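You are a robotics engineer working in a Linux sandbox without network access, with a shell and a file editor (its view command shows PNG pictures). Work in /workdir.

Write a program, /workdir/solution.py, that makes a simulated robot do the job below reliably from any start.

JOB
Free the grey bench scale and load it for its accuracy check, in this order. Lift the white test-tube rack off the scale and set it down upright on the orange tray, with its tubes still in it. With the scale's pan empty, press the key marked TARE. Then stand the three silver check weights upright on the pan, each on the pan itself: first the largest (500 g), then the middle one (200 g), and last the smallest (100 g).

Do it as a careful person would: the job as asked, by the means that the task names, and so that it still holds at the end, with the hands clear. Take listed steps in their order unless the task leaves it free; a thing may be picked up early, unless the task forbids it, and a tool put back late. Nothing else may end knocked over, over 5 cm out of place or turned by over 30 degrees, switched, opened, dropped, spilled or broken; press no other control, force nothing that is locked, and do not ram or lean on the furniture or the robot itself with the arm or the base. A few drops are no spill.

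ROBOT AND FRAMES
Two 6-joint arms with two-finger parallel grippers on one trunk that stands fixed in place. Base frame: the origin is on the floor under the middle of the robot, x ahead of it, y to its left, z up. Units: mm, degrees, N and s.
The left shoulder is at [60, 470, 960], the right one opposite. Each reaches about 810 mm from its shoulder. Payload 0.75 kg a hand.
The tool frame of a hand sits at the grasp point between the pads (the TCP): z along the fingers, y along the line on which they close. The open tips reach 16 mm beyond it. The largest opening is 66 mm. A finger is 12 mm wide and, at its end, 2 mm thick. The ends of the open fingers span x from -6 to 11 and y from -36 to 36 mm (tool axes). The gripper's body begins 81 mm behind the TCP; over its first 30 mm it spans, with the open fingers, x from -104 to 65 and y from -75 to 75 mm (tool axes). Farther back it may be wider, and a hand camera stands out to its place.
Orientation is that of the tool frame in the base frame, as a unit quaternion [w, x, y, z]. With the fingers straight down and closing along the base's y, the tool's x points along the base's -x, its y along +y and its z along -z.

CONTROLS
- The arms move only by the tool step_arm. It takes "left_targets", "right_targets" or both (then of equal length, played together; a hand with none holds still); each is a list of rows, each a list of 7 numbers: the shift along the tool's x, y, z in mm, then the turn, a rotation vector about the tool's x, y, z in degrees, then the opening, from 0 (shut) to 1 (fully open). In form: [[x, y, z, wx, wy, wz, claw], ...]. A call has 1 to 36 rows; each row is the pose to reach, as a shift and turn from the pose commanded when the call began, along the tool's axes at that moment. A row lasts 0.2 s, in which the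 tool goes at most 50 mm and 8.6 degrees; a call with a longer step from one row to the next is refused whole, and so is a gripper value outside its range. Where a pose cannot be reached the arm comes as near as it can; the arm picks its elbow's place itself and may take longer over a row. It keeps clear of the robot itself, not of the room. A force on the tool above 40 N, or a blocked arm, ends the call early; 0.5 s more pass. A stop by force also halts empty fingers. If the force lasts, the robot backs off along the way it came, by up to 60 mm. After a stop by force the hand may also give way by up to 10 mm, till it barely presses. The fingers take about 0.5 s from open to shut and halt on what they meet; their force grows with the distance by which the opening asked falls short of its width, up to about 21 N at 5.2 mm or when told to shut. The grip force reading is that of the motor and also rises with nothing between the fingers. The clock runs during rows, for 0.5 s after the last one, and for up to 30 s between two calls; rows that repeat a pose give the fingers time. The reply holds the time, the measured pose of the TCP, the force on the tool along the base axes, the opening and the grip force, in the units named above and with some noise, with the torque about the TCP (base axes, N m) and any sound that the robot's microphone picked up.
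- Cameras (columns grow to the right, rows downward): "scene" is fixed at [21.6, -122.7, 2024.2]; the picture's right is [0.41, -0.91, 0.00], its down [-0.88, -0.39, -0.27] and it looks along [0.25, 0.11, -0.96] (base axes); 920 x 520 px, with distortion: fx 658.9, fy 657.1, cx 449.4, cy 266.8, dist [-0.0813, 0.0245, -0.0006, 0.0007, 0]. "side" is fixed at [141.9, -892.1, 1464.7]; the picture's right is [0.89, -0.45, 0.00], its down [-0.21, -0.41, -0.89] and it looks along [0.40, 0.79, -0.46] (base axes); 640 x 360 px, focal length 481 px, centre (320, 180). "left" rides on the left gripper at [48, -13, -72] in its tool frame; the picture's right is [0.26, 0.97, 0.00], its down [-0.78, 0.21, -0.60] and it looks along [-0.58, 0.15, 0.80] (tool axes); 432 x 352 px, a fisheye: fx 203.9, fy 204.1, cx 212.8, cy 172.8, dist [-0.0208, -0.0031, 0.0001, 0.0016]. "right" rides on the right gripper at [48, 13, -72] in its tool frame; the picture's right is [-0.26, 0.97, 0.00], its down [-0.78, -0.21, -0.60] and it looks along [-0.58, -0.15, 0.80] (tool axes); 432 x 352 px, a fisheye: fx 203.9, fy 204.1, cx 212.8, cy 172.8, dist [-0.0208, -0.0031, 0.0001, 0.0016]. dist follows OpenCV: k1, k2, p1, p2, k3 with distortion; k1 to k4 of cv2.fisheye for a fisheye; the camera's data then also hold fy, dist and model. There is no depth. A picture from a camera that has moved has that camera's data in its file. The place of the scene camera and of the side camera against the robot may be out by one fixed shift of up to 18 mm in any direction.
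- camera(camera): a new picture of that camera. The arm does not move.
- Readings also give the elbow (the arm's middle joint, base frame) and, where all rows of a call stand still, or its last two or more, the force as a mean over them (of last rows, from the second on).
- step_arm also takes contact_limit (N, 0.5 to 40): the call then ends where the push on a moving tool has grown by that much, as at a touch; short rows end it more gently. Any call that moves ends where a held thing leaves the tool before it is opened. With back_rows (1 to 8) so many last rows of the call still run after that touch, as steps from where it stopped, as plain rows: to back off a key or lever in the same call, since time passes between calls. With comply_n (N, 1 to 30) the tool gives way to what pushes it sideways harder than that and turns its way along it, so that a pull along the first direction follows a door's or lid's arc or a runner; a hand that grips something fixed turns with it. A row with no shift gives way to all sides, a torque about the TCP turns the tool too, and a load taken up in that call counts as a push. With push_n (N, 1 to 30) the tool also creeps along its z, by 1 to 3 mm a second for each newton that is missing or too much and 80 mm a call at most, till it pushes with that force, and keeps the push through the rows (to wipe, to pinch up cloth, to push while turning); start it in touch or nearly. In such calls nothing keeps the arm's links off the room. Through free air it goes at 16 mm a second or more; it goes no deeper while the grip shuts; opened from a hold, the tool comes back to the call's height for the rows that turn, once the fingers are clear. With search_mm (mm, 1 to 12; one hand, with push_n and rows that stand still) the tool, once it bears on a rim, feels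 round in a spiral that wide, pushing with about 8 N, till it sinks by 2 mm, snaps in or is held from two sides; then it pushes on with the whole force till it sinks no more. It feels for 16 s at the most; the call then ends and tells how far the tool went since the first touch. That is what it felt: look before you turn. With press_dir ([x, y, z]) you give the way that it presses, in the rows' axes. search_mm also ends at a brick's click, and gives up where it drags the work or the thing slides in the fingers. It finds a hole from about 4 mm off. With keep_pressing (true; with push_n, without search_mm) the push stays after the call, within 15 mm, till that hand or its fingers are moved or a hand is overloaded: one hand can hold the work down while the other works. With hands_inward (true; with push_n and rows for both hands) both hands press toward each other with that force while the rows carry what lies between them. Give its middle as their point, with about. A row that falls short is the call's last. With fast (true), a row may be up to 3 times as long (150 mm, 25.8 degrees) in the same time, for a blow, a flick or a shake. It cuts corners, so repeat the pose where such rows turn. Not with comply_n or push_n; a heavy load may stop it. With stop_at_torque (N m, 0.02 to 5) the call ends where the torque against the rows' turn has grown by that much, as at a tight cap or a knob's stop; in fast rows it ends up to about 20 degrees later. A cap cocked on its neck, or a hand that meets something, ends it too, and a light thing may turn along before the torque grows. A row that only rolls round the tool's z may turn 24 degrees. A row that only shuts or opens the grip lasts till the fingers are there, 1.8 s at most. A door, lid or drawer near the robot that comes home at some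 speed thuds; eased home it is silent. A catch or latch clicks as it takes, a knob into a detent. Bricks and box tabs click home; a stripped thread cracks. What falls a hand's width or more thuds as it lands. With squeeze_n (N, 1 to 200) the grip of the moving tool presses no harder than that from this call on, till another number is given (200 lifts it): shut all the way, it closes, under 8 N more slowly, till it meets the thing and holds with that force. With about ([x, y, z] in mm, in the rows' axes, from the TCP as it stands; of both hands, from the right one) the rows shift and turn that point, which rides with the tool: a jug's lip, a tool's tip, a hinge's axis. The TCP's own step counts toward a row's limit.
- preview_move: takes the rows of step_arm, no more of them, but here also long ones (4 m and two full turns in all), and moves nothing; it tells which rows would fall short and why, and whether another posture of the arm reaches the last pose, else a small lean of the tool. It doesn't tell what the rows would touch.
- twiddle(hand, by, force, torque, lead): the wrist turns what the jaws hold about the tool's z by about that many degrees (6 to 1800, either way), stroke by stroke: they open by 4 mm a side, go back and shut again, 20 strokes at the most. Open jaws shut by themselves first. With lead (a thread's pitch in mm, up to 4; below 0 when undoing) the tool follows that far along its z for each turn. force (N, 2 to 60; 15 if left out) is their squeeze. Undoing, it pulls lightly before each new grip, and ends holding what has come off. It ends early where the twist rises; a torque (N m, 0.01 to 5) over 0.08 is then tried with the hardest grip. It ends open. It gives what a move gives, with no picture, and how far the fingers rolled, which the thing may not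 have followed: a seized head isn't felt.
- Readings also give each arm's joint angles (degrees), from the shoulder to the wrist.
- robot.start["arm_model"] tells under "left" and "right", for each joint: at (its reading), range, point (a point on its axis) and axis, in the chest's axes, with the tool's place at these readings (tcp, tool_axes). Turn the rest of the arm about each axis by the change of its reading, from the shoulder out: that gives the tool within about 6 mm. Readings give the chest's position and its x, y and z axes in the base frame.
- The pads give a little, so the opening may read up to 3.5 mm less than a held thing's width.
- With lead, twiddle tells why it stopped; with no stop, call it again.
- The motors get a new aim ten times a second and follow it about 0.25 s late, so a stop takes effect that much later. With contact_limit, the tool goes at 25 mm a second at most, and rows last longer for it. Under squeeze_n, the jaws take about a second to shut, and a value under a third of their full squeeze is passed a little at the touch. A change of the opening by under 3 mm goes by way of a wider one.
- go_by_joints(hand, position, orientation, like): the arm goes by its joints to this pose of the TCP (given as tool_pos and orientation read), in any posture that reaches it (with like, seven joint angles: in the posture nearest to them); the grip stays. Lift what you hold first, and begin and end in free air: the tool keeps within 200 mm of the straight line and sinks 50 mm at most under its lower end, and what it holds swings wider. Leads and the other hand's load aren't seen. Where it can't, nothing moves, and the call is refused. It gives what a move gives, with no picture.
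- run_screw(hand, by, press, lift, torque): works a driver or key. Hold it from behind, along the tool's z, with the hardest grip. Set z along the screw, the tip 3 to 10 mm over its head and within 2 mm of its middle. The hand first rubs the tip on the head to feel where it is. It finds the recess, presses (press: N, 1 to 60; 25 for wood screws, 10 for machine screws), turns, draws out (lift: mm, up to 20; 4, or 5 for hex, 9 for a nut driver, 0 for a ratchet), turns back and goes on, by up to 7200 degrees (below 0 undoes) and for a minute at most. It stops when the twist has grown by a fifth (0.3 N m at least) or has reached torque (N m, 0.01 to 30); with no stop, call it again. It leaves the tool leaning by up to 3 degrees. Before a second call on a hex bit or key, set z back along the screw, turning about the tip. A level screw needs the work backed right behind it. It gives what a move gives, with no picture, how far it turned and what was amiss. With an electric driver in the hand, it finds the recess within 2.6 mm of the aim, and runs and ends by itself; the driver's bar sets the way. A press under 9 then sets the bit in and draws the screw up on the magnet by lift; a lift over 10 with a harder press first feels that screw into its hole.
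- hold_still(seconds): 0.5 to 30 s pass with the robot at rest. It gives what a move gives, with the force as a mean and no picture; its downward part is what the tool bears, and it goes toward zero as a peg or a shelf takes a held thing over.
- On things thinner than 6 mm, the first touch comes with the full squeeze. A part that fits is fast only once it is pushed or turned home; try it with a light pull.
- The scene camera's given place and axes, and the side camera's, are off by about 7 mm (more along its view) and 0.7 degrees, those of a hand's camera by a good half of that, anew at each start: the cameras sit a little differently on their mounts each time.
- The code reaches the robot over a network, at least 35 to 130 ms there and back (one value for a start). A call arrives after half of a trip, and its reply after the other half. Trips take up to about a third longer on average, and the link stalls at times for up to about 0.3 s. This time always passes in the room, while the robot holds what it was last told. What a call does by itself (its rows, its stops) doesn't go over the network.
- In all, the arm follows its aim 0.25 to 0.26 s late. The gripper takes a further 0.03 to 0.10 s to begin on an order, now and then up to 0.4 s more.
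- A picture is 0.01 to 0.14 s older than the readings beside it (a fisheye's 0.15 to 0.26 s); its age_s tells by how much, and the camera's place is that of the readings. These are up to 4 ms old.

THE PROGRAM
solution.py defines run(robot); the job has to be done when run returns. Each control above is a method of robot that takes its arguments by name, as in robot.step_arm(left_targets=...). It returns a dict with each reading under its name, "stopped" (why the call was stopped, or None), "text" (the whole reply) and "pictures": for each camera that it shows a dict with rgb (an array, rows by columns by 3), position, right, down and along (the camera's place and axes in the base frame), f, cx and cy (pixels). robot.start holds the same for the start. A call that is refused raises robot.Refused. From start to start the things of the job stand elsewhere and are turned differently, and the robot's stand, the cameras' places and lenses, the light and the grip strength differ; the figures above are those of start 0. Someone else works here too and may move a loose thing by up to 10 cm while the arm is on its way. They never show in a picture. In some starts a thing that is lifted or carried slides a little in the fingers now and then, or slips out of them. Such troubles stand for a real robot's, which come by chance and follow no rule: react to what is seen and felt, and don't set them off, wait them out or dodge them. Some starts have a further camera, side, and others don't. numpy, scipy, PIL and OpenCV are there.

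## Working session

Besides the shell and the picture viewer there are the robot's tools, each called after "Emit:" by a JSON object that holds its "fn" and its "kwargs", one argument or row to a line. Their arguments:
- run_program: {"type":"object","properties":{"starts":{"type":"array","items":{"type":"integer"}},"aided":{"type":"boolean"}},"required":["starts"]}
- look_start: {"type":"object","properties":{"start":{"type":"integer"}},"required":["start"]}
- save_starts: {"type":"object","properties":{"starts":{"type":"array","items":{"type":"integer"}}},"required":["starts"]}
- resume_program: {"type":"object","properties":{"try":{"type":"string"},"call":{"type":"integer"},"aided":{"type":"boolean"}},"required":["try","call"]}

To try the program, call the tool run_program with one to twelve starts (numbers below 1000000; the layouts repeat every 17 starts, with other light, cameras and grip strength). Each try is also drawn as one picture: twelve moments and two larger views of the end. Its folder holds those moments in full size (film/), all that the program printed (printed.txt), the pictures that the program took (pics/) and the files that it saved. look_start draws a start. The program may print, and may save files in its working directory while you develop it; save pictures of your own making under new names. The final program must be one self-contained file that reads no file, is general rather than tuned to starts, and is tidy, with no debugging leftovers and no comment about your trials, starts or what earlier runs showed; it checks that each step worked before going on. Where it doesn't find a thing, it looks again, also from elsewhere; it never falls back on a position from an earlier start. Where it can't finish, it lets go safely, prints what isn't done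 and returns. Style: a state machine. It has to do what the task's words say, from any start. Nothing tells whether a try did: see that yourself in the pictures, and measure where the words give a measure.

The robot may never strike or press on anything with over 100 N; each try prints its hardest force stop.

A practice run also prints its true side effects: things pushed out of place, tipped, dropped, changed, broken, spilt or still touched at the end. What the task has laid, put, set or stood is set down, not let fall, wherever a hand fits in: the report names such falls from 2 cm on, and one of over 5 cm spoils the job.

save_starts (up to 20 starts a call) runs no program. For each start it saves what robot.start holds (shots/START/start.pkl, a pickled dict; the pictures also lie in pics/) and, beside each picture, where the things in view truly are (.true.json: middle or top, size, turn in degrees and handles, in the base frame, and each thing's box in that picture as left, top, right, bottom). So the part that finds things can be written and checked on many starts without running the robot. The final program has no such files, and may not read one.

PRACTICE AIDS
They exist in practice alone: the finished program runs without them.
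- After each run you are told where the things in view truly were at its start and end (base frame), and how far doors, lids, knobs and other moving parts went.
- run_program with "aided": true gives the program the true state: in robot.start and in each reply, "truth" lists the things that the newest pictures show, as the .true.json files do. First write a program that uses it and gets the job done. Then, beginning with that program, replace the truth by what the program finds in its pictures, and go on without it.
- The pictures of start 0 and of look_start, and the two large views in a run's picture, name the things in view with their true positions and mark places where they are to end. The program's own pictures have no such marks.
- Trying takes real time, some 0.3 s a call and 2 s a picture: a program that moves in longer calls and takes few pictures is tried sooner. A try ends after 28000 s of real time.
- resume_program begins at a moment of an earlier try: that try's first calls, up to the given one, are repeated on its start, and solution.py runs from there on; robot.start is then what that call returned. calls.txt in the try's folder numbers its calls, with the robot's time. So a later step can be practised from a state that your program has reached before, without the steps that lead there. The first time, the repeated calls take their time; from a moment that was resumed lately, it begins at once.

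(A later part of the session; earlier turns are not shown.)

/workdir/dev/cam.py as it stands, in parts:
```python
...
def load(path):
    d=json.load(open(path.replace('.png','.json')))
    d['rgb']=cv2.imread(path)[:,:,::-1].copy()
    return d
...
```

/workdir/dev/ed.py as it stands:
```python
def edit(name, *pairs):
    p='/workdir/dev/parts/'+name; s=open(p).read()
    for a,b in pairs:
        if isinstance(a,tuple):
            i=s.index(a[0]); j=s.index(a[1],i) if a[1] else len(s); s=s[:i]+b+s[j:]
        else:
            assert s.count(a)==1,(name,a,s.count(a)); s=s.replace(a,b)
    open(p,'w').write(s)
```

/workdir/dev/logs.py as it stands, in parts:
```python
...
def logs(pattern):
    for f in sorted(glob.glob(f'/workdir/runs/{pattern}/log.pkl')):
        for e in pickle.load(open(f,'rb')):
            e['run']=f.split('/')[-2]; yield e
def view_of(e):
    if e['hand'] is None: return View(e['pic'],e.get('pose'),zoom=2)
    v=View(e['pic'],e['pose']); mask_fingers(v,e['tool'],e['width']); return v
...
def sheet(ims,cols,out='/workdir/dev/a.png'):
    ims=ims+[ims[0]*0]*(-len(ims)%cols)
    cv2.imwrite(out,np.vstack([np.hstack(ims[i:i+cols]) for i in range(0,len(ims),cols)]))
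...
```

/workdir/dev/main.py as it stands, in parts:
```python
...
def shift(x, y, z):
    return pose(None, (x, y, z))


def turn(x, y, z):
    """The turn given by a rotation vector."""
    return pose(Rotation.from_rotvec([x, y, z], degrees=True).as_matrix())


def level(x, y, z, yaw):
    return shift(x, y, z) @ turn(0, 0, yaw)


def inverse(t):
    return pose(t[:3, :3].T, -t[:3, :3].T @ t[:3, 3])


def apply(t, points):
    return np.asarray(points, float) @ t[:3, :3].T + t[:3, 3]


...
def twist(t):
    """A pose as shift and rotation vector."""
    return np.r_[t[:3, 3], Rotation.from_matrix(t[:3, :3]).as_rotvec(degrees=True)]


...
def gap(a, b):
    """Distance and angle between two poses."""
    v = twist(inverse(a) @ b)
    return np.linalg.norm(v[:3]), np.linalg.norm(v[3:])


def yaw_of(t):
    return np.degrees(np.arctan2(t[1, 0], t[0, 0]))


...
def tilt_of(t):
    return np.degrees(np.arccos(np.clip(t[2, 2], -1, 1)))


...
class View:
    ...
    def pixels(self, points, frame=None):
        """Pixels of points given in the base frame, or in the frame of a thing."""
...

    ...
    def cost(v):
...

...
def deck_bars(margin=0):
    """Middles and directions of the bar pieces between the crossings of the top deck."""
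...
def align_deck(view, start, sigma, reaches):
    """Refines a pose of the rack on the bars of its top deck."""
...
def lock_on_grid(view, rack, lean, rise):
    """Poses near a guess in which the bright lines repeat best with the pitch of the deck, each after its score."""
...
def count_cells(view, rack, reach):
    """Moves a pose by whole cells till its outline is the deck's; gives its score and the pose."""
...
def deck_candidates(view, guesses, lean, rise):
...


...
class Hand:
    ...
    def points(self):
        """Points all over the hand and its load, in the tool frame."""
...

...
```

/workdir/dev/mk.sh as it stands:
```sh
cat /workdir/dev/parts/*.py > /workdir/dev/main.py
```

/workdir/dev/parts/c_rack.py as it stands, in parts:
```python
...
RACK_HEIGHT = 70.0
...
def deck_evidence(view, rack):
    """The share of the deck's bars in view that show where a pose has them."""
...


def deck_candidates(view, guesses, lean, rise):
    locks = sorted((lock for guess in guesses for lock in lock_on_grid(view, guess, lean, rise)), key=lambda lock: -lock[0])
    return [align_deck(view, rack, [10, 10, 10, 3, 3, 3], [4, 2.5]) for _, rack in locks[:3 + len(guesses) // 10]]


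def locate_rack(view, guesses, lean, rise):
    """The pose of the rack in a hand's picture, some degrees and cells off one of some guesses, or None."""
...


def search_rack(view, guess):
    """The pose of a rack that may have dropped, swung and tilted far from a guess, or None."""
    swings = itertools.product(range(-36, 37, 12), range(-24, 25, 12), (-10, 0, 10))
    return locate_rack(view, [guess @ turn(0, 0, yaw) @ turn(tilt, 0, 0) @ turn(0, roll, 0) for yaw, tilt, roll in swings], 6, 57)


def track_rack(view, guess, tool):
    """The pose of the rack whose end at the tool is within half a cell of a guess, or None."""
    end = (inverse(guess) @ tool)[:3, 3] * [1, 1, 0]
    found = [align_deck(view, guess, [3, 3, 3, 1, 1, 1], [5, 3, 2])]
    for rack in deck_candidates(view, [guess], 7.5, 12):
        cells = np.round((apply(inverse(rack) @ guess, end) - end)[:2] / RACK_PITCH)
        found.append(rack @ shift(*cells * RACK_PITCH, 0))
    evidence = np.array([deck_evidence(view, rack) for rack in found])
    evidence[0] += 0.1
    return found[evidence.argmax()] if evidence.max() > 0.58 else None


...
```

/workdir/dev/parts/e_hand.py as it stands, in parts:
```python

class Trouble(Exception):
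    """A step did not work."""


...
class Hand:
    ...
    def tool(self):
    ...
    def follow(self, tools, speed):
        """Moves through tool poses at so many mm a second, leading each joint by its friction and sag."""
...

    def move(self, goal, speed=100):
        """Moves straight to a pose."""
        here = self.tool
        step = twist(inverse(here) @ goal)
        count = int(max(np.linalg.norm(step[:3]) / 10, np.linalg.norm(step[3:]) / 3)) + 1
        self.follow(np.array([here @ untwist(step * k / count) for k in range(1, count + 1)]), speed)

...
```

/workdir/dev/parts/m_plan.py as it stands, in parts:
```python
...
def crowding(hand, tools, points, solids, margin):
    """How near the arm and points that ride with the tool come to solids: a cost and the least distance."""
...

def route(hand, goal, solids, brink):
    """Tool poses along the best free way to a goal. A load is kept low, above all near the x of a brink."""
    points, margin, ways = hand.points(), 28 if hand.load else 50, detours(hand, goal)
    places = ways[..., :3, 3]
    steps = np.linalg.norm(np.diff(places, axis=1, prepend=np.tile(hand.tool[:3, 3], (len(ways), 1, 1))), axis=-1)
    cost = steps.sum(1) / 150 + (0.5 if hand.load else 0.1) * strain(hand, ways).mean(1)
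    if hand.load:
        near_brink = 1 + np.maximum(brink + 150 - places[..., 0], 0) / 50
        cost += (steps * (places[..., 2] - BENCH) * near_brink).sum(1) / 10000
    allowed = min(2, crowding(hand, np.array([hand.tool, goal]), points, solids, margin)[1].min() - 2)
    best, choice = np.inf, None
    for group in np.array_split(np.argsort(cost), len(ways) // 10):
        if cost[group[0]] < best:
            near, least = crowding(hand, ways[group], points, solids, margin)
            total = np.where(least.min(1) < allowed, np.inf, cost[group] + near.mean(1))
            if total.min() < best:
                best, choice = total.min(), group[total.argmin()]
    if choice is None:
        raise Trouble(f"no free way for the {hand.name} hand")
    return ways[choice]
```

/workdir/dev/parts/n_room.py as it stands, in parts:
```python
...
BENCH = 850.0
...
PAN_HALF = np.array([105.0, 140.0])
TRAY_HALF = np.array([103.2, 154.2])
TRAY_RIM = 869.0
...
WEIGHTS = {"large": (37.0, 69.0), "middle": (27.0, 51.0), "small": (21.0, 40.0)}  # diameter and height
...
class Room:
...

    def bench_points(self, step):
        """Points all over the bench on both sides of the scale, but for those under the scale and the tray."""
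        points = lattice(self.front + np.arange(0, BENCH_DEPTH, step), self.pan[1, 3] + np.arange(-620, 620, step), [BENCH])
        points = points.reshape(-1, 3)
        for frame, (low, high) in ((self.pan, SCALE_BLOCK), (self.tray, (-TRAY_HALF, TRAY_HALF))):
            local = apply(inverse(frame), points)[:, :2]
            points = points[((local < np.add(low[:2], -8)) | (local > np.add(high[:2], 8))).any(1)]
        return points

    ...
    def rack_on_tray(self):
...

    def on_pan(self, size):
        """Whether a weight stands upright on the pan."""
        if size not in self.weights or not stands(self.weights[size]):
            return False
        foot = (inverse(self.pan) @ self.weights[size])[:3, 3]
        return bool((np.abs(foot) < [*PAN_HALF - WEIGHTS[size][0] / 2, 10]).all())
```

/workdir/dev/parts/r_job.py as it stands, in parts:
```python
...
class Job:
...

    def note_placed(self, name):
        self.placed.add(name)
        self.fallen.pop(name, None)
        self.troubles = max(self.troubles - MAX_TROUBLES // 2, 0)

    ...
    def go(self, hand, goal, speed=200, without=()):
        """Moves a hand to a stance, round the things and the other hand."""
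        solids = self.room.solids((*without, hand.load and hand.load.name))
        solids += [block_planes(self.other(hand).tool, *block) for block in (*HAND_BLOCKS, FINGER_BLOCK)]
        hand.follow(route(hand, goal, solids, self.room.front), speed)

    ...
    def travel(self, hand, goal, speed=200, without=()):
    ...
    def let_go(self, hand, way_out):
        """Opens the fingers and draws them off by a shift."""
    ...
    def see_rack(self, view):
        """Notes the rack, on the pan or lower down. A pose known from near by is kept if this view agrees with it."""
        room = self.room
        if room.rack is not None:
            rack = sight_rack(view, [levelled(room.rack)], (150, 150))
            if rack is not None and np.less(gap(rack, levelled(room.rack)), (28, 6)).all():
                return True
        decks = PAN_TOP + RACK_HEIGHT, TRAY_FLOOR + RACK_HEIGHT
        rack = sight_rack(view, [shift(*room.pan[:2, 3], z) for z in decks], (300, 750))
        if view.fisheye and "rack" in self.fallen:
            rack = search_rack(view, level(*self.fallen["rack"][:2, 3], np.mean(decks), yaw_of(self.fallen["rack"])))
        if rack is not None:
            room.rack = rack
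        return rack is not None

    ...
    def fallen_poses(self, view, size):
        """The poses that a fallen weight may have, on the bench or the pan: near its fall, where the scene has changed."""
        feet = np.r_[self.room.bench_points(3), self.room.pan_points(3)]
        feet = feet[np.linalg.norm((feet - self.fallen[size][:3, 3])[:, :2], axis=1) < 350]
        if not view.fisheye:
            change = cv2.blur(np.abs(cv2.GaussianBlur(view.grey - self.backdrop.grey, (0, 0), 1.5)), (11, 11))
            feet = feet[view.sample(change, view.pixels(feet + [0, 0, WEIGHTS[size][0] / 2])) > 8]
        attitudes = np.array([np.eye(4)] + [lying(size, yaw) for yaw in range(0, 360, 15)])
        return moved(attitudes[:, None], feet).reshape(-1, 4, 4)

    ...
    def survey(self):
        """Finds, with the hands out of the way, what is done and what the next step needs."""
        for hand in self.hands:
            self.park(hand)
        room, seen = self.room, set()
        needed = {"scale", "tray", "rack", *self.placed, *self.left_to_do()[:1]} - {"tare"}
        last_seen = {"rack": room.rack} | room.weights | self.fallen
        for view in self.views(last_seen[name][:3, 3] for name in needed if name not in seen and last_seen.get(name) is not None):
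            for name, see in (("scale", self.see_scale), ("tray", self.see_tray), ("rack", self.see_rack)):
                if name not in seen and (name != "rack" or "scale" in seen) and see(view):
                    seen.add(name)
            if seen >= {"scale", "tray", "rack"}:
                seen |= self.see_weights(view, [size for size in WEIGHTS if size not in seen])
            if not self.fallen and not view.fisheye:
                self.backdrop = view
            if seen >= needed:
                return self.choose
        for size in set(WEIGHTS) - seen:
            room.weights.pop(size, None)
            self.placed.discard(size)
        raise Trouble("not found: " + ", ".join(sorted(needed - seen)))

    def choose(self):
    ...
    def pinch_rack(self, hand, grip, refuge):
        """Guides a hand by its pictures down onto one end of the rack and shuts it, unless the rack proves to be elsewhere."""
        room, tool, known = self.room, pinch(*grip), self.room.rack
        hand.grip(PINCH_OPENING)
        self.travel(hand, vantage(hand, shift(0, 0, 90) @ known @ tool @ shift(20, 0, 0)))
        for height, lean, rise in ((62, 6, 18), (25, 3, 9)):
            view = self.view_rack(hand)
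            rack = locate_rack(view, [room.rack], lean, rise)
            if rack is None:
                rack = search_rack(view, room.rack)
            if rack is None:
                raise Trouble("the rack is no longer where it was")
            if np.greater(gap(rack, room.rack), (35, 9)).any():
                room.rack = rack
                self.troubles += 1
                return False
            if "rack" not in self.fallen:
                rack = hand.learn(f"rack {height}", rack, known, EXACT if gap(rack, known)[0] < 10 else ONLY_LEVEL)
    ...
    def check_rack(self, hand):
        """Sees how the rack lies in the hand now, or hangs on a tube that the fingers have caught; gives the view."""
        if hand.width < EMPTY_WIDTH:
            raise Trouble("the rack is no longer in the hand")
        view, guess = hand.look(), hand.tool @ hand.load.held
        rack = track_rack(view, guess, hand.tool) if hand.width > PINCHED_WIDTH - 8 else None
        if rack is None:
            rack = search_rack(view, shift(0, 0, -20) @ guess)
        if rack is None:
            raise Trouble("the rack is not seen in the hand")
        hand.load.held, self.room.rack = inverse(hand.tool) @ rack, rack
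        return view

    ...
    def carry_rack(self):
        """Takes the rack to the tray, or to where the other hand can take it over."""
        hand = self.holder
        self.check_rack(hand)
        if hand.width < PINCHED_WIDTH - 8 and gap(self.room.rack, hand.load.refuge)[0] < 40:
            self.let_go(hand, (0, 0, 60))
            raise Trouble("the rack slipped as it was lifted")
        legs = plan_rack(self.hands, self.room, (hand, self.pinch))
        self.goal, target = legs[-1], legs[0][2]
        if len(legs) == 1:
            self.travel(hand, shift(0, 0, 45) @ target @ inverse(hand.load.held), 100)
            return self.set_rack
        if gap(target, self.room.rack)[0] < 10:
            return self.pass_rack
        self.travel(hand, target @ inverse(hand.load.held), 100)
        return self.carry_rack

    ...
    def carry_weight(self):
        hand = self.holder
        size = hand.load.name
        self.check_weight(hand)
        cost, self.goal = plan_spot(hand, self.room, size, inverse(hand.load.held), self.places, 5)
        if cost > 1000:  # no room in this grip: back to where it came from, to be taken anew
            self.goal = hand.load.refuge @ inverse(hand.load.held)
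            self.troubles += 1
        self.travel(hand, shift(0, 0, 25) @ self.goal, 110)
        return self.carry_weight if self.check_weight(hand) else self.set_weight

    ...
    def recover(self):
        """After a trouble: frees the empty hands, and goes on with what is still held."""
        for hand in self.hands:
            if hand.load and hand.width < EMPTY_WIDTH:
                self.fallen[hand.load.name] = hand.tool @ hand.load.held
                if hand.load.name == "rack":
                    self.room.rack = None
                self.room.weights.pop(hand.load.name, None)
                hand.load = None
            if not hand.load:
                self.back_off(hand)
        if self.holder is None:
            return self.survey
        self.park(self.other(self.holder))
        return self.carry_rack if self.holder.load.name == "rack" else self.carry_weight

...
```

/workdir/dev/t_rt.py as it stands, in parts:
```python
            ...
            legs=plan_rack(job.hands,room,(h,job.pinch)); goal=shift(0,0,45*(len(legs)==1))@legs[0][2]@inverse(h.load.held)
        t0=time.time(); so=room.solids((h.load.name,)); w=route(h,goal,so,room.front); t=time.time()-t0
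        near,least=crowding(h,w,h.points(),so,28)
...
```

View /workdir/dev/a.png

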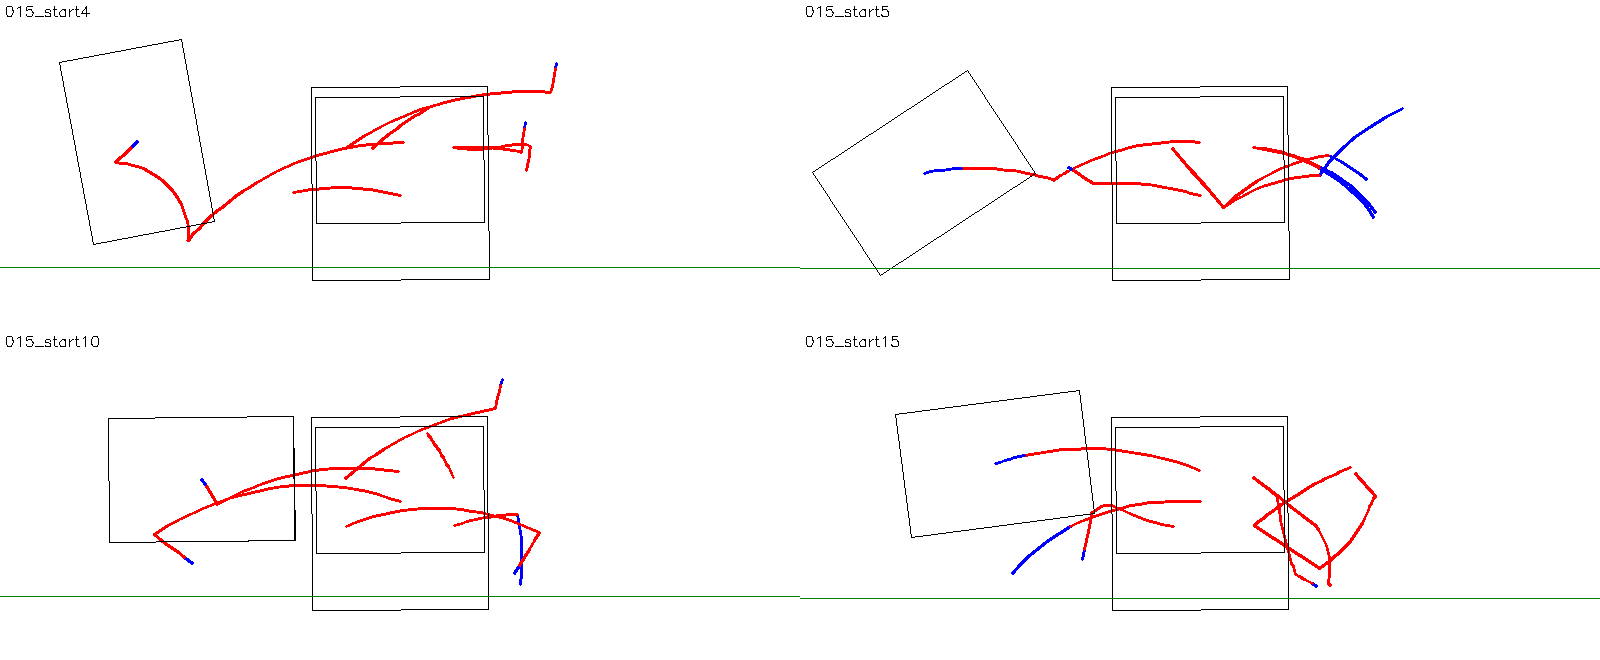

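```bash
cd /workdir/dev; python - <<'E'
from ed import edit
edit('m_plan.py',
('''def route(hand, goal, solids, brink):
    """Tool poses along the best free way to a goal. A load is kept low, above all near the x of a brink."""''',
'''def route(hand, goal, solids, hazard):
    """Tool poses along the best free way to a goal. A load is kept away from where a function rates the hazard high."""'''),
('''        near_brink = 1 + np.maximum(brink + 150 - places[..., 0], 0) / 50
        cost += (steps * (places[..., 2] - BENCH) * near_brink).sum(1) / 10000
    allowed = min(2, crowding(hand, np.array([hand.tool, goal]), points, solids, margin)[1].min() - 2)
''','''        cost += (steps * hazard((ways @ hand.load.held)[..., :3, 3])).sum(1) / 100
    at_ends = crowding(hand, np.array([hand.tool, goal]), points, solids, margin)[1].min()
'''),
('''            total = np.where(least.min(1) < allowed, np.inf, cost[group] + near.mean(1))
''','''            total = cost[group] + near.mean(1) + np.maximum(min(16, at_ends) - least.min(1), 0)
            total[least.min(1) < min(2, at_ends - 2)] = np.inf
'''))
edit('n_room.py',
('''    def bench_points(''','''    def hazard(self, points):
        """How bad it would be to lose a load at these points: worse high up, near the bench's edge and over the rack."""
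        factor = 1 + np.maximum(self.front + 120 - points[..., 0], 0) / 50
        if self.rack_on_tray():
            factor += 3 * (np.abs(apply(inverse(self.tray), points)[..., :2]) < TRAY_HALF + 10).all(-1)
        return factor * (points[..., 2] - BENCH + 20) / 100

    def bench_points('''))
edit('r_job.py',("solids, self.room.front), speed)","solids, self.room.hazard), speed)"))
E
sh mk.sh; sed -i 's/route(h,goal,so,room.front)/route(h,goal,so,room.hazard)/' t_rt.py; python t_rt.py 015_start4 015_start5 015_start10 015_start15 2>&1 | cut -c5- | tail -40
```

```text
start4 37 rack right t 0.2 least 19.0 22.0 strain 1.4 zmax 1053.0
start4 39 rack right t 0.2 least 84.0 84.0 strain 1.4 zmax 1053.0
start4 71 rack left t 0.2 least 29.0 55.0 strain 1.3 zmax 1053.0
start4 134 large right t 0.1 least 25.0 25.0 strain 0.4 zmax 986.0
start4 155 large right t 0.3 least 15.0 15.0 strain 1.0 zmax 1010.0
start4 179 middle right t 0.7 least 13.0 21.0 strain 0.1 zmax 1006.0
start4 200 middle right t 0.1 least 16.0 23.0 strain 1.4 zmax 986.0
start4 225 small right t 0.4 least 20.0 25.0 strain 6.5 zmax 986.0
start5 27 rack right t 0.2 least 22.0 22.0 strain 0.3 zmax 1053.0
start5 29 rack right t 0.2 least 21.0 22.0 strain 0.3 zmax 1053.0
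start5 54 rack left t 0.2 least 22.0 23.0 strain 0.3 zmax 1054.0
start5 101 large right t 0.2 least 17.0 25.0 strain 0.0 zmax 986.0
start5 115 large right t 0.2 least 15.0 25.0 strain 0.0 zmax 986.0
start5 142 middle right t 0.7 least 13.0 25.0 strain 0.0 zmax 986.0
start5 162 middle right t 0.6 least 25.0 25.0 strain 0.0 zmax 986.0
start5 191 small right t 0.1 least 23.0 25.0 strain 1.4 zmax 986.0
start10 35 rack left t 0.1 least 23.0 23.0 strain 0.1 zmax 1054.0
start10 88 large left t 0.2 least 13.0 25.0 strain 0.7 zmax 986.0
start10 105 large left t 0.3 least 25.0 25.0 strain 0.9 zmax 986.0
start10 135 middle left t 0.3 least 8.0 25.0 strain 1.3 zmax 986.0
start10 155 middle left t 0.1 least 17.0 25.0 strain 0.0 zmax 986.0
start10 181 small left t 0.8 least 18.0 18.0 strain 0.3 zmax 986.0
start15 41 rack left t 0.3 least 20.0 20.0 strain 0.6 zmax 1052.0
start15 108 large right t 0.4 least 7.0 25.0 strain 5.1 zmax 986.0
start15 131 large right t 0.1 least 25.0 26.0 strain 5.7 zmax 1007.0
start15 160 middle right t 0.2 least 18.0 18.0 strain 2.1 zmax 986.0
start15 185 middle right t 0.1 least 20.0 20.0 strain 5.3 zmax 1000.0
start15 213 small left t 0.2 least 16.0 25.0 strain 0.0 zmax 986.0
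start15 237 small left t 0.2 least 18.0 18.0 strain 1.3 zmax 1002.0
```

```bash
cd /workdir/dev; echo '{"drop":{"rack_left":-1,"rack_right":-1,"small":-1}}' > cfg.json; cat ../solution.py
```

```text
import sys
sys.path.insert(0, "/workdir/dev")
from wrap import run
```

Emit:
{"fn": "run_program", "kwargs": {
  "starts": [7,8,11,13],
  "aided": true
}}

```text
start 7: the program ran to its end; ended at 956 s after 343 calls; force stops 0; side effects: weight tipped; weight was dropped, not set down; small check weight was let fall 12 cm into its place; picture: runs/016_start7/film.png
truly, at the start (base frame, mm): test-tube rack middle [510.0, -252.0, 997.0], turned 180.0 degrees; orange tray middle [560.0, 193.0, 859.0], turned 166.0 degrees; tare key middle [300.0, -321.0, 902.0], slid to -0.0 (shut 0.0, open 2.0); large check weight middle [540.0, -528.0, 884.0], turned 90.0 degrees; scale pan top [480.0, -252.0, 961.0], turned -90.0 degrees; middle check weight middle [651.0, -512.0, 875.0], turned 103.0 degrees; small check weight middle [320.0, 75.0, 870.0], turned -145.0 degrees; tube cap middle [458.0, -282.0, 1079.0], turned -133.0 degrees; empty tube middle [458.0, -282.0, 1024.0], turned -133.0 degrees; tube cap middle [500.0, -361.0, 1079.0], turned -135.0 degrees; tube cap middle [500.0, -242.0, 1079.0], turned 152.0 degrees; waste tube middle [500.0, -361.0, 1024.0], turned -135.0 degrees; tube cap middle [541.0, -302.0, 1079.0], turned 134.0 degrees; empty tube middle [500.0, -242.0, 1024.0], turned 152.0 degrees; tube cap middle [562.0, -242.0, 1079.0], turned 130.0 degrees; balance tube middle [541.0, -302.0, 1024.0], turned 134.0 degrees
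truly, at the end (base frame, mm): test-tube rack middle [557.0, 186.0, 889.0], turned 166.0 degrees; orange tray middle [560.0, 193.0, 859.0], turned 166.0 degrees; tare key middle [300.0, -321.0, 902.0], slid to -0.0 (shut 0.0, open 2.0); large check weight middle [497.0, -340.0, 996.0], turned 118.0 degrees; scale pan top [480.0, -252.0, 961.0], turned -90.0 degrees; middle check weight middle [502.0, -163.0, 987.0], turned 127.0 degrees; small check weight middle [360.0, -2.0, 861.0], turned -127.0 degrees; stirring rod middle [355.0, -800.0, 853.0], turned -84.0 degrees
truly, parts that move: tare key slides from 0 (shut) to 2 (open) mm: -0 at the start, -0 to 1.5 on the way, -0 at the end; scale power key slides from 0 (shut) to 2 (open) mm: -0 at the start, -0 to -0 on the way, -0 at the end; cell light button slides from 0 (shut) to 2 (open) mm: -0 at the start, -0 to -0 on the way, -0 at the end; top drawer slides from 0 (shut) to 475 (open) mm: 0 at the start, 0 to 0 on the way, 0 at the end; vortex mixer key slides from 0 (shut) to 2 (open) mm: -0 at the start, -0 to -0 on the way, -0 at the end; second drawer slides from 0 (shut) to 475 (open) mm: 0 at the start, 0 to 0 on the way, 0 at the end; vortex cup slides from 0 (shut) to 3 (open) mm: -0 at the start, -0 to -0 on the way, -0 at the end; heater key slides from 0 (shut) to 2 (open) mm: -0 at the start, -0 to -0 on the way, -0 at the end
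  sabotage rack_right call 29 row 12 of 25
[29] carry_rack: the rack is no longer in the hand
  sabotage rack_left call 88 row 13 of 32
  ! 88 carry_rack thud
[88] set_rack: the rack is no longer in the hand
[119] take_rack: the left hand stopped in row 1 (left hand): the held thing left the tool; the commanded pose is now the measured one
  sabotage small call 267 row 21 of 36
  ! 267 carry_weight thud
[268] carry_weight: the small weight is no longer in the hand
[273] take_weight: the small weight is out of reach
[278] take_weight: the small weight is not where it was seen
[289] take_weight: the small weight is not where it was seen
[297] take_weight: the small weight is out of reach
[302] take_weight: the small weight is out of reach
[310] take_weight: the small weight is not where it was seen
[317] take_weight: the small weight is out of reach
[325] take_weight: the small weight is not where it was seen
[332] take_weight: the small weight is out of reach
[337] take_weight: the small weight is out of reach
[342] take_weight: the small weight is out of reach
Not done: standing the small weight on the pan
calls 343

start 8: the program ran to its end; ended at 181 s after 56 calls; force stops 0; side effects: none; picture: runs/016_start8/film.png
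truly, at the start (base frame, mm): test-tube rack middle [510.0, -140.0, 997.0], turned 180.0 degrees; orange tray middle [496.0, 223.0, 859.0], turned -12.0 degrees; tare key middle [300.0, -209.0, 902.0], slid to -0.0 (shut 0.0, open 2.0); large check weight middle [492.0, -481.0, 884.0], turned 119.0 degrees; scale pan top [480.0, -140.0, 961.0], turned -90.0 degrees; middle check weight middle [578.0, -356.0, 875.0], turned 118.0 degrees; small check weight middle [335.0, 187.0, 870.0], turned 108.0 degrees; tube cap middle [458.0, -170.0, 1079.0], turned -133.0 degrees; tube cap middle [500.0, -249.0, 1079.0], turned -135.0 degrees; empty tube middle [458.0, -170.0, 1024.0], turned -133.0 degrees; waste tube middle [500.0, -249.0, 1024.0], turned -135.0 degrees; tube cap middle [500.0, -130.0, 1079.0], turned 152.0 degrees; tube cap middle [541.0, -190.0, 1079.0], turned 134.0 degrees; empty tube middle [500.0, -130.0, 1024.0], turned 152.0 degrees; balance tube middle [541.0, -190.0, 1024.0], turned 134.0 degrees; tube cap middle [562.0, -130.0, 1079.0], turned 130.0 degrees
truly, at the end (base frame, mm): test-tube rack middle [507.0, -130.0, 997.0], turned -172.0 degrees; orange tray middle [496.0, 223.0, 859.0], turned -12.0 degrees; tare key middle [300.0, -209.0, 902.0], slid to -0.0 (shut 0.0, open 2.0); large check weight middle [492.0, -481.0, 884.0], turned 119.0 degrees; scale pan top [480.0, -140.0, 961.0], turned -90.0 degrees; middle check weight middle [578.0, -356.0, 875.0], turned 118.0 degrees; small check weight middle [335.0, 187.0, 870.0], turned 108.0 degrees; stirring rod middle [355.0, -850.0, 853.0], turned -84.0 degrees
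truly, parts that move: tare key slides from 0 (shut) to 2 (open) mm: -0 at the start, -0 to -0 on the way, -0 at the end; scale power key slides from 0 (shut) to 2 (open) mm: -0 at the start, -0 to -0 on the way, -0 at the end
  sabotage rack_right call 38 row 7 of 19
[39] carry_rack: the rack is not seen in the hand
[40] carry_rack: the rack is not seen in the hand
[41] carry_rack: the rack is not seen in the hand
[42] carry_rack: the rack is not seen in the hand
[43] carry_rack: the rack is not seen in the hand
[44] carry_rack: the rack is not seen in the hand
[45] carry_rack: the rack is not seen in the hand
[46] carry_rack: the rack is not seen in the hand
[47] carry_rack: the rack is not seen in the hand
[48] carry_rack: the rack is not seen in the hand
[49] carry_rack: the rack is not seen in the hand
[50] carry_rack: the rack is not seen in the hand
Not done: standing the rack on the tray, pressing TARE, standing the large weight on the pan, standing the middle weight on the pan, standing the small weight on the pan
calls 56

start 11: the program ran to its end; ended at 179 s after 57 calls; force stops 0; side effects: none; picture: runs/016_start11/film.png
truly, at the start (base frame, mm): test-tube rack middle [510.0, -135.0, 997.0], turned -180.0 degrees; orange tray middle [552.0, 245.0, 859.0], turned -164.0 degrees; tare key middle [300.0, -204.0, 902.0], slid to -0.0 (shut 0.0, open 2.0); large check weight middle [322.0, -403.0, 884.0], turned -142.0 degrees; scale pan top [480.0, -135.0, 961.0], turned -90.0 degrees; middle check weight middle [634.0, -437.0, 875.0], turned 22.0 degrees; small check weight middle [335.0, 112.0, 870.0], turned 23.0 degrees; tube cap middle [458.0, -165.0, 1079.0], turned -133.0 degrees; tube cap middle [500.0, -244.0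, 1079.0], turned -135.0 degrees; empty tube middle [458.0, -165.0, 1024.0], turned -133.0 degrees; tube cap middle [500.0, -125.0, 1079.0], turned 152.0 degrees; waste tube middle [500.0, -244.0, 1024.0], turned -135.0 degrees; tube cap middle [541.0, -185.0, 1079.0], turned 134.0 degrees; empty tube middle [500.0, -125.0, 1024.0], turned 152.0 degrees; balance tube middle [541.0, -185.0, 1024.0], turned 134.0 degrees; tube cap middle [562.0, -125.0, 1079.0], turned 130.0 degrees
truly, at the end (base frame, mm): test-tube rack middle [504.0, -121.0, 997.0], turned -170.0 degrees; orange tray middle [552.0, 245.0, 859.0], turned -164.0 degrees; tare key middle [300.0, -204.0, 902.0], slid to -0.0 (shut 0.0, open 2.0); large check weight middle [322.0, -403.0, 884.0], turned -142.0 degrees; middle check weight middle [634.0, -437.0, 875.0], turned 22.0 degrees; small check weight middle [335.0, 112.0, 870.0], turned 23.0 degrees; stirring rod middle [355.0, -850.0, 853.0], turned -84.0 degrees
truly, parts that move: tare key slides from 0 (shut) to 2 (open) mm: -0 at the start, -0 to -0 on the way, -0 at the end; scale power key slides from 0 (shut) to 2 (open) mm: -0 at the start, -0 to -0 on the way, -0 at the end
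  sabotage rack_right call 35 row 6 of 18
[36] carry_rack: the rack is not seen in the hand
[37] carry_rack: the rack is not seen in the hand
[38] carry_rack: the rack is not seen in the hand
[39] carry_rack: the rack is not seen in the hand
[40] carry_rack: the rack is not seen in the hand
[41] carry_rack: the rack is not seen in the hand
[42] carry_rack: the rack is not seen in the hand
[43] carry_rack: the rack is not seen in the hand
[44] carry_rack: the rack is not seen in the hand
[45] carry_rack: the rack is not seen in the hand
[46] carry_rack: the rack is not seen in the hand
[47] carry_rack: the rack is not seen in the hand
Not done: standing the rack on the tray, pressing TARE, standing the large weight on the pan, standing the middle weight on the pan, standing the small weight on the pan
calls 57

start 13: the program ran to its end; ended at 798 s after 281 calls; force stops 1, the hardest at 40 N; side effects: weight tipped; weight was dropped, not set down; small check weight was let fall 11 cm into its place; picture: runs/016_start13/film.png
truly, at the start (base frame, mm): test-tube rack middle [541.0, 180.0, 997.0], turned -180.0 degrees; orange tray middle [533.0, 545.0, 859.0], turned 0.0 degrees; tare key middle [331.0, 111.0, 902.0], slid to -0.0 (shut 0.0, open 2.0); large check weight middle [412.0, -110.0, 884.0], turned -66.0 degrees; scale pan top [511.0, 180.0, 961.0], turned -90.0 degrees; middle check weight middle [588.0, -52.0, 875.0], turned -9.0 degrees; small check weight middle [330.0, 436.0, 870.0], turned -9.0 degrees; tube cap middle [489.0, 150.0, 1079.0], turned -133.0 degrees; scale power key middle [331.0, 255.0, 902.0], slid to -0.0 (shut 0.0, open 2.0); tube cap middle [531.0, 190.0, 1079.0], turned 152.0 degrees; stirring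 rod middle [305.0, -500.0, 853.0], turned -84.0 degrees; empty tube middle [489.0, 150.0, 1024.0], turned -133.0 degrees; lab beaker middle [520.0, -470.0, 897.0], turned -90.0 degrees; tube cap middle [593.0, 190.0, 1079.0], turned 130.0 degrees; tube cap middle [572.0, 130.0, 1079.0], turned 134.0 degrees; tube cap middle [531.0, 71.0, 1079.0], turned -135.0 degrees
truly, at the end (base frame, mm): test-tube rack middle [531.0, 546.0, 889.0], turned 179.0 degrees; orange tray middle [533.0, 544.0, 859.0], turned 0.0 degrees; tare key middle [331.0, 111.0, 902.0], slid to -0.0 (shut 0.0, open 2.0); large check weight middle [533.0, 137.0, 996.0], turned -46.0 degrees; scale pan top [511.0, 180.0, 961.0], turned -90.0 degrees; middle check weight middle [451.0, 90.0, 987.0], turned 13.0 degrees; small check weight middle [422.0, 372.0, 861.0], turned -4.0 degrees; sponge middle [315.0, -795.0, 866.0]
truly, parts that move: tare key slides from 0 (shut) to 2 (open) mm: -0 at the start, -0 to 1.5 on the way, -0 at the end; scale power key slides from 0 (shut) to 2 (open) mm: -0 at the start, -0 to -0 on the way, -0 at the end; cell light button slides from 0 (shut) to 2 (open) mm: -0 at the start, -0 to -0 on the way, -0 at the end; top drawer slides from 0 (shut) to 475 (open) mm: 0 at the start, 0 to 0 on the way, 0 at the end; second drawer slides from 0 (shut) to 475 (open) mm: 0 at the start, 0 to 0 on the way, 0 at the end; vortex mixer key slides from 0 (shut) to 2 (open) mm: -0 at the start, -0 to -0 on the way, -0 at the end; vortex cup slides from 0 (shut) to 3 (open) mm: -0 at the start, -0 to -0 on the way, -0 at the end
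  sabotage rack_left call 36 row 18 of 36
[37] set_rack: the rack is no longer in the hand
[121] carry_weight: the left hand stopped in row 5 (left hand): the force on the tool passed its limit at 40 N (the readings are from after the stop); the commanded pose is now the measured one
  sabotage small call 177 row 17 of 30
[177] carry_weight: the small weight is no longer in the hand
[187] take_weight: the small weight is out of reach
[196] take_weight: the small weight is out of reach
[205] take_weight: the small weight is out of reach
[214] take_weight: the small weight is out of reach
[223] take_weight: the small weight is out of reach
[232] take_weight: the small weight is out of reach
[241] take_weight: the small weight is out of reach
[250] take_weight: the small weight is out of reach
[259] take_weight: the small weight is out of reach
[268] take_weight: the small weight is out of reach
[277] take_weight: the small weight is out of reach
Not done: standing the small weight on the pan
calls 281
```

```bash
cd /workdir/dev; python - <<'E'
from logs import *
ims=[]
for run,ns in (('016_start8',(37,39)),('016_start11',(34,36)),('016_start7',(88,89,90,91,92,93,94,95,96,97,98,99,100,101,102))):
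    for e in logs(run):
        if e['n'] in ns:
            print(run,e['n'],e['tag'],e.get('width'),[ (t['centre'],t.get('yaw'),t.get('tilt')) for k,t in e['truth'].items() if k.endswith('rack')], None if not e.get('load') else (e['tool']@e['load']['held'])[:3,3])
            if e['hand'] and len(ims)<6: im=e['pic']['rgb'][:,:,::-1].copy(); cv2.putText(im,f"{run} {e['n']} {e['tag']}",(4,16),0,.5,(0,255,255),1); ims.append(im)
sheet(ims,3)
E
cat ../runs/016_start7/trace.txt | head -c 900
```

```text
016_start8 37 carry_rack 42.8 [([510.0, -139.0, 1019.0], 180.0, 1)] [ 519.4 -140.  1053.8]
016_start8 39 carry_rack 13.0 [([419.0, -36.0, 997.0], 135.0, 0)] [ 339.4   -1.2 1048.9]
016_start11 34 carry_rack 42.4 [([509.0, -135.0, 1019.0], -180.0, 1)] [ 496.6 -148.7 1052. ]
016_start11 36 carry_rack 13.9 [([433.0, -13.0, 997.0], 139.0, 0)] [ 340.    -1.  1051.4]
016_start7 93 survey None [([457.0, 58.0, 904.0], 172.0, 9)] None
016_start7 96 take_rack 66.1 [([457.0, 58.0, 904.0], 172.0, 9)] None
016_start7 99 take_rack 54.0 [([457.0, 58.0, 904.0], 172.0, 9)] None
016_start7 101 take_rack 54.0 [([457.0, 58.0, 904.0], 172.0, 9)] None
survey@0 take_rack@3 take_rack@7 take_rack@9 carry_rack@27 carry_rack@29 recover@29 survey@31 take_rack@34 carry_rack@53 carry_rack@55 pass_rack@56 carry_rack@86 set_rack@88 recover@88 survey@90 take_rack@93 take_rack@96 recover@119 survey@121 take_rack@124 carry_rack@154 set_rack@156 survey@170 press_tare@173 survey@187 take_weight@190 carry_weight@207 set_weight@208 survey@217 take_weight@220 carry_weight@233 set_weight@235 survey@248 take_weight@251 carry_weight@266 recover@268 survey@270 take_weight@273 recover@273 survey@273 take_weight@274 recover@278 survey@279 take_weight@286 recover@289 survey@290 take_weight@297 recover@297 survey@297 take_weight@302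 recover@302 survey@302 take_weight@307 recover@310 survey@311 take_weight@317 recover@317 survey@317 take_weight@322 recover@325 survey@326 take_weight@332 recover@332 survey@332 take_weight@337 recover@337 survey@337 take_weight@3
```

View /workdir/dev/a.png

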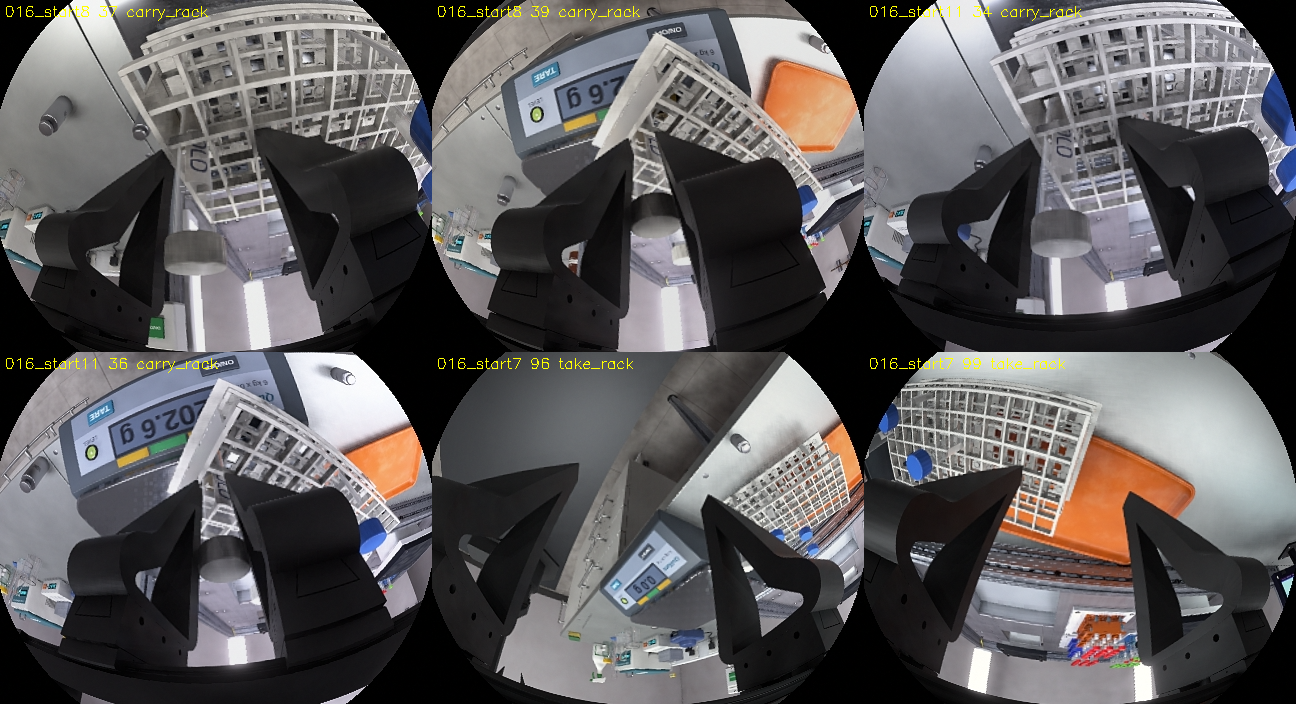

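```bash
cd /workdir/dev; python - <<'E'
from ed import edit
edit('c_rack.py',
("locks[:3 + len(guesses) // 10]]","locks[:2 + int(len(guesses) ** 0.6)]]"),
(("def search_rack(","def track_rack("),'''def search_rack(view, guess, pivot):
    """The pose of a rack that may have dropped from a guess, and swung and tilted far about a pivot; or None."""
    arm = shift(*apply(inverse(guess), pivot)[:2], 0)
    for angles in ((range(-60, 61, 12), [0], [0]), (range(-48, 49, 12), range(-24, 25, 12), (-10, 0, 10))):
        swings = [turn(0, 0, yaw) @ turn(tilt, 0, 0) @ turn(0, roll, 0) for yaw, tilt, roll in itertools.product(*angles)]
        rack = locate_rack(view, [guess @ arm @ swing @ inverse(arm) for swing in swings], 6, 57)
        if rack is not None:
            return rack
    return None


'''))
edit('e_hand.py',
('''    def move(self, goal''','''    def carry(self, tools, speed):
        """Follows tool poses in short stages, and halts if the load slips."""
        width = self.width
        way = np.cumsum([gap(a, b)[0] for a, b in zip([self.tool, *tools], tools)]) // STAGE
        for stage in np.unique(way):
            self.follow(tools[way == stage], speed)
            if abs(self.width - width) > 3:
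                raise Trouble(f"the load of the {self.name} hand slipped")

    def move(self, goal'''),
('''

class Trouble(Exception):''','''

STAGE = 60.0  # how far a load is carried between checks of the grip


class Trouble(Exception):'''))
edit('n_room.py',
('''    def on_pan(self''','''    def bears_rack(self):
        """Whether the rack stands firmly on the pan, or lower down."""
        x, y, z = apply(inverse(self.pan), self.rack[:3, 3])
        on_pan = abs(z - RACK_HEIGHT) < 8 and (np.abs([x, y]) < PAN_HALF - 20).all()
        return tilt_of(self.rack) < 4 and on_pan or self.rack[2, 3] < TRAY_RIM + RACK_HEIGHT

    def on_pan(self'''))
edit('r_job.py',
("        hand.follow(route(hand, goal, solids, self.room.hazard), speed)","        (hand.carry if hand.load else hand.follow)(route(hand, goal, solids, self.room.hazard), speed)"),
('''            rack = search_rack(view, level(*self.fallen["rack"][:2, 3], np.mean(decks), yaw_of(self.fallen["rack"])))
''','''            guess = level(*self.fallen["rack"][:2, 3], np.mean(decks), yaw_of(self.fallen["rack"]))
            rack = search_rack(view, guess, guess[:3, 3])
'''),
("rack = search_rack(view, room.rack)","rack = search_rack(view, room.rack, hand.tool[:3, 3])"),
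("rack = search_rack(view, shift(0, 0, -20) @ guess)","rack = search_rack(view, shift(0, 0, -20) @ guess, hand.tool[:3, 3])"),
('''and gap(self.room.rack, hand.load.refuge)[0] < 40:
            self.let_go(hand, (0, 0, 60))
            raise Trouble("the rack slipped as it was lifted")''','''and self.room.bears_rack():
            self.let_go(hand, (0, 0, 60))
            raise Trouble("the fingers held only a tube")'''),
('''            if not self.fallen and not view.fisheye:
                self.backdrop = view
            if seen >= needed:
                return self.choose
        for size in set(WEIGHTS) - seen:
            room.weights.pop(size, None)
            self.placed.discard(size)
''','''            if seen >= needed:
                if not self.fallen and not view.fisheye:
                    self.backdrop = view
                return self.choose
        for size in set(room.weights) - seen:
            self.note_fallen(size, room.weights[size])
'''),
('''    def note_placed(self, name):''','''    def note_fallen(self, name, place):
        self.fallen[name] = place
        self.placed.discard(name)
        self.room.weights.pop(name, None)
        if name == "rack":
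            self.room.rack = None

    def note_placed(self, name):'''),
('''                self.fallen[hand.load.name] = hand.tool @ hand.load.held
                if hand.load.name == "rack":
                    self.room.rack = None
                self.room.weights.pop(hand.load.name, None)
''','''                self.note_fallen(hand.load.name, hand.tool @ hand.load.held)
'''),
("        if not view.fisheye:\n            change =","        if self.backdrop and not view.fisheye:\n            change ="),
("self.travel(hand, shift(0, 0, 25) @ self.goal, 110)","self.travel(hand, shift(0, 0, 32) @ self.goal, 100)"),
)
E
sh mk.sh; cat > t_h3.py <<'E'
from logs import *
import time
for run,ns in (('014_start3',(39,)),('016_start8',(39,)),('016_start11',(36,))):
  for e in logs(run):
    if e['n'] in ns:
        v=view_of(e); g=e['tool']@e['load']['held']; t0=time.time(); r=search_rack(v,shift(0,0,-20)@g,e['tool'][:3,3])
        print(run,round(time.time()-t0,1),None if r is None else (apply(r,[0,0,-34]),round(yaw_of(r)),round(tilt_of(r),1),round(deck_evidence(v,r),2)),[ (t['centre'],t.get('yaw'),t.get('tilt')) for k,t in e['truth'].items() if k.endswith('rack')])
E
python t_h3.py; python t_dr.py 016_start7 016_start13
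```

```text
014_start3 3.3 (array([387.7, -48.8, 988. ]), -25, np.float64(5.0), np.float64(0.73)) [([371.0, -26.0, 985.0], 154.0, 5)]
016_start8 14.6 None [([419.0, -36.0, 997.0], 135.0, 0)]
016_start11 12.3 None [([433.0, -13.0, 997.0], 139.0, 0)]
016_start7 31 rack held at [ 341.2    1.7 1058.5] pan [ 486.  -246.3] front 308.0 -> [449.0, -107.0, 997.0] tilt 0
016_start7 90 rack held at [561.3 197.9 974.3] pan [ 486.  -246.3] front 308.0 -> [457.0, 58.0, 904.0] tilt 9
016_start7 121 rack held at [459.3  55.7 981.4] pan [ 486.  -246.3] front 308.0 -> [455.0, 57.0, 904.0] tilt 8
016_start7 270 small held at [ 465.3 -243.9  995. ] pan [ 486.  -246.3] front 308.0 -> [360.0, -2.0, 861.0] tilt 90
016_start13 39 rack held at [530.9 536.7 969.6] pan [508.9 171.8] front 248.0 -> [538.0, 527.0, 889.0] tilt 0
016_start13 179 small held at [449.  172.3 977.5] pan [508.9 171.8] front 248.0 -> [422.0, 372.0, 861.0] tilt 90
```

```bash
cd /workdir/dev; cat > t_h5.py <<'E'
from logs import *
ims=[]
for run,n in (('014_start3',39),('016_start8',39),('016_start11',36)):
  for e in logs(run):
    if e['n']==n:
        v=view_of(e); g=shift(0,0,-20)@e['tool']@e['load']['held']
        T=[t for k,t in e['truth'].items() if k.endswith('rack')][0]; off=e['room']['pan'][:3,3]-e['truth']['scale pan']['top']
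        t=level(*(np.array(T['centre'])+off+[0,0,34]),T['yaw']-180)
        print(run,'true',t[:3,3],'off',off,'guess',g[:3,3],'tool',e['tool'][:3,3])
        for r in deck_candidates(v,[t],6,18):
            sc,r=count_cells(v,r,6); r=align_deck(v,r,[10,10,10,3,3,3],[3,2]); print('  ',round(sc,1),round(deck_evidence(v,r),2),twist(inverse(t)@r))
            if 'b' not in dir() or b[0]!=run: b=(run,r)
        r=b[1]; arm=shift(*apply(inverse(g),e['tool'][:3,3])[:2],0)
        gs=[g@arm@turn(0,0,y)@inverse(arm) for y in range(-60,61,12)]
        for p,y,q in sorted(((p,y,q) for y,gg in zip(range(-60,61,12),gs) for p,q in lock_on_grid(v,gg,6,57)),key=lambda l:-l[0])[:6]:
            q=align_deck(v,q,[10,10,10,3,3,3],[4,2.5]); sc,q=count_cells(v,q,6); print('     ',int(p),y,round(sc,1),round(deck_evidence(v,q),2),twist(inverse(t)@q))
        im=cv2.resize(e['pic']['rgb'][:,:,::-1],None,fx=1.5,fy=1.5)
        for p in v.pixels(deck_bars()[0],r): cv2.circle(im,tuple(int(a) for a in p*1.5),1,(0,0,255),-1)
        ims.append(im)
sheet(ims,3)
E
python t_h5.py
```

```text
014_start3 true [ 391.3  -47.9 1019. ] off [ 20.3 -21.9   0. ] guess [ 340.   -39.8 1031.3] tool [ 333.1 -139.2 1058.4]
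   15.1 0.72 [-3.7  0.5  3.  -4.7 -1.6  0.6]
   14.1 0.72 [-3.6  0.5  3.  -4.6 -1.7  0.6]
   15.1 0.73 [-3.7  0.5  2.9 -4.7 -1.5  0.7]
      2220301 -24 14.1 0.72 [-3.7  0.6  2.9 -4.6 -1.6  0.7]
      2144762 -24 15.1 0.7 [-3.6  0.4  2.4 -4.8 -0.9  0.6]
      2096683 -24 14.0 0.7 [-3.7  0.3  2.5 -4.7 -0.9  0.7]
      1409139 60 3.6 0.39 [-103.1  -57.6   -1.4  -10.5    2.9   89.6]
      1397027 60 3.7 0.42 [-103.4  -57.8    0.4   -9.8    4.1   89.7]
      1377235 60 3.7 0.43 [-103.5  -58.1    0.4   -9.9    4.3   89.8]
016_start8 true [ 428.8  -37.3 1031. ] off [ 9.8 -1.3  0. ] guess [ 339.4   -1.2 1028.9] tool [ 328.  -100.5 1058.6]
   2.6 0.5 [-13.8 -19.2  27.5   1.7  -3.7  -0.2]
   2.8 0.52 [-13.4 -19.9  19.2  -1.8   1.1  -0.6]
   0.6 0.2 [-25.   63.7  21.6   6.8  -6.5   7. ]
      824255 -48 6.9 0.51 [ -4.6  18.1 -45.1   2.8   5.9   0.8]
      810298 -48 6.7 0.56 [ -4.4  17.8 -45.    2.4   4.7   0.5]
      711021 -36 6.8 0.5 [ -4.6  18.2 -44.9   3.1   6.1   0.8]
      688980 48 0.5 0.26 [-185.9 -167.7  -26.5   -4.2    6.    89.9]
      685518 48 0.2 0.34 [-186.1 -168.4  -24.5   -6.1    6.6   89.7]
      669810 -48 4.3 0.51 [ -2.4  11.4 -47.2  -6.8  -2.6  -1. ]
016_start11 true [ 419.7  -27.  1031. ] off [-13.3 -14.    0. ] guess [ 340.    -1.  1031.4] tool [ 329.  -100.6 1059.7]
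   5.8 0.56 [-5.7  1.6 13.1  8.8  4.9  3.5]
   3.9 0.63 [-2.1  0.7  0.6 -0.1  0.1  1.2]
   1.0 0.43 [-21.8   0.9  -1.4  -1.1   5.4   4.1]
      547576 48 2.0 0.35 [-149.6 -181.4   43.1    8.6    5.3   91.5]
      443967 -36 -1.3 0.27 [  3.8  72.5 -91.8 -11.    2.8  -0.6]
      432662 36 0.5 0.28 [-190.9 -185.    16.3   -9.9    0.    85.6]
      411172 36 0.7 0.2 [-194.5 -181.5   32.7   -5.5    3.8   83.1]
      405276 -48 0.6 0.25 [ -2.9 -22.2   9.8  -8.4   4.5  -5. ]
      361480 60 0.6 0.18 [-182.3 -192.7   46.5   11.2    4.4   96.1]
```

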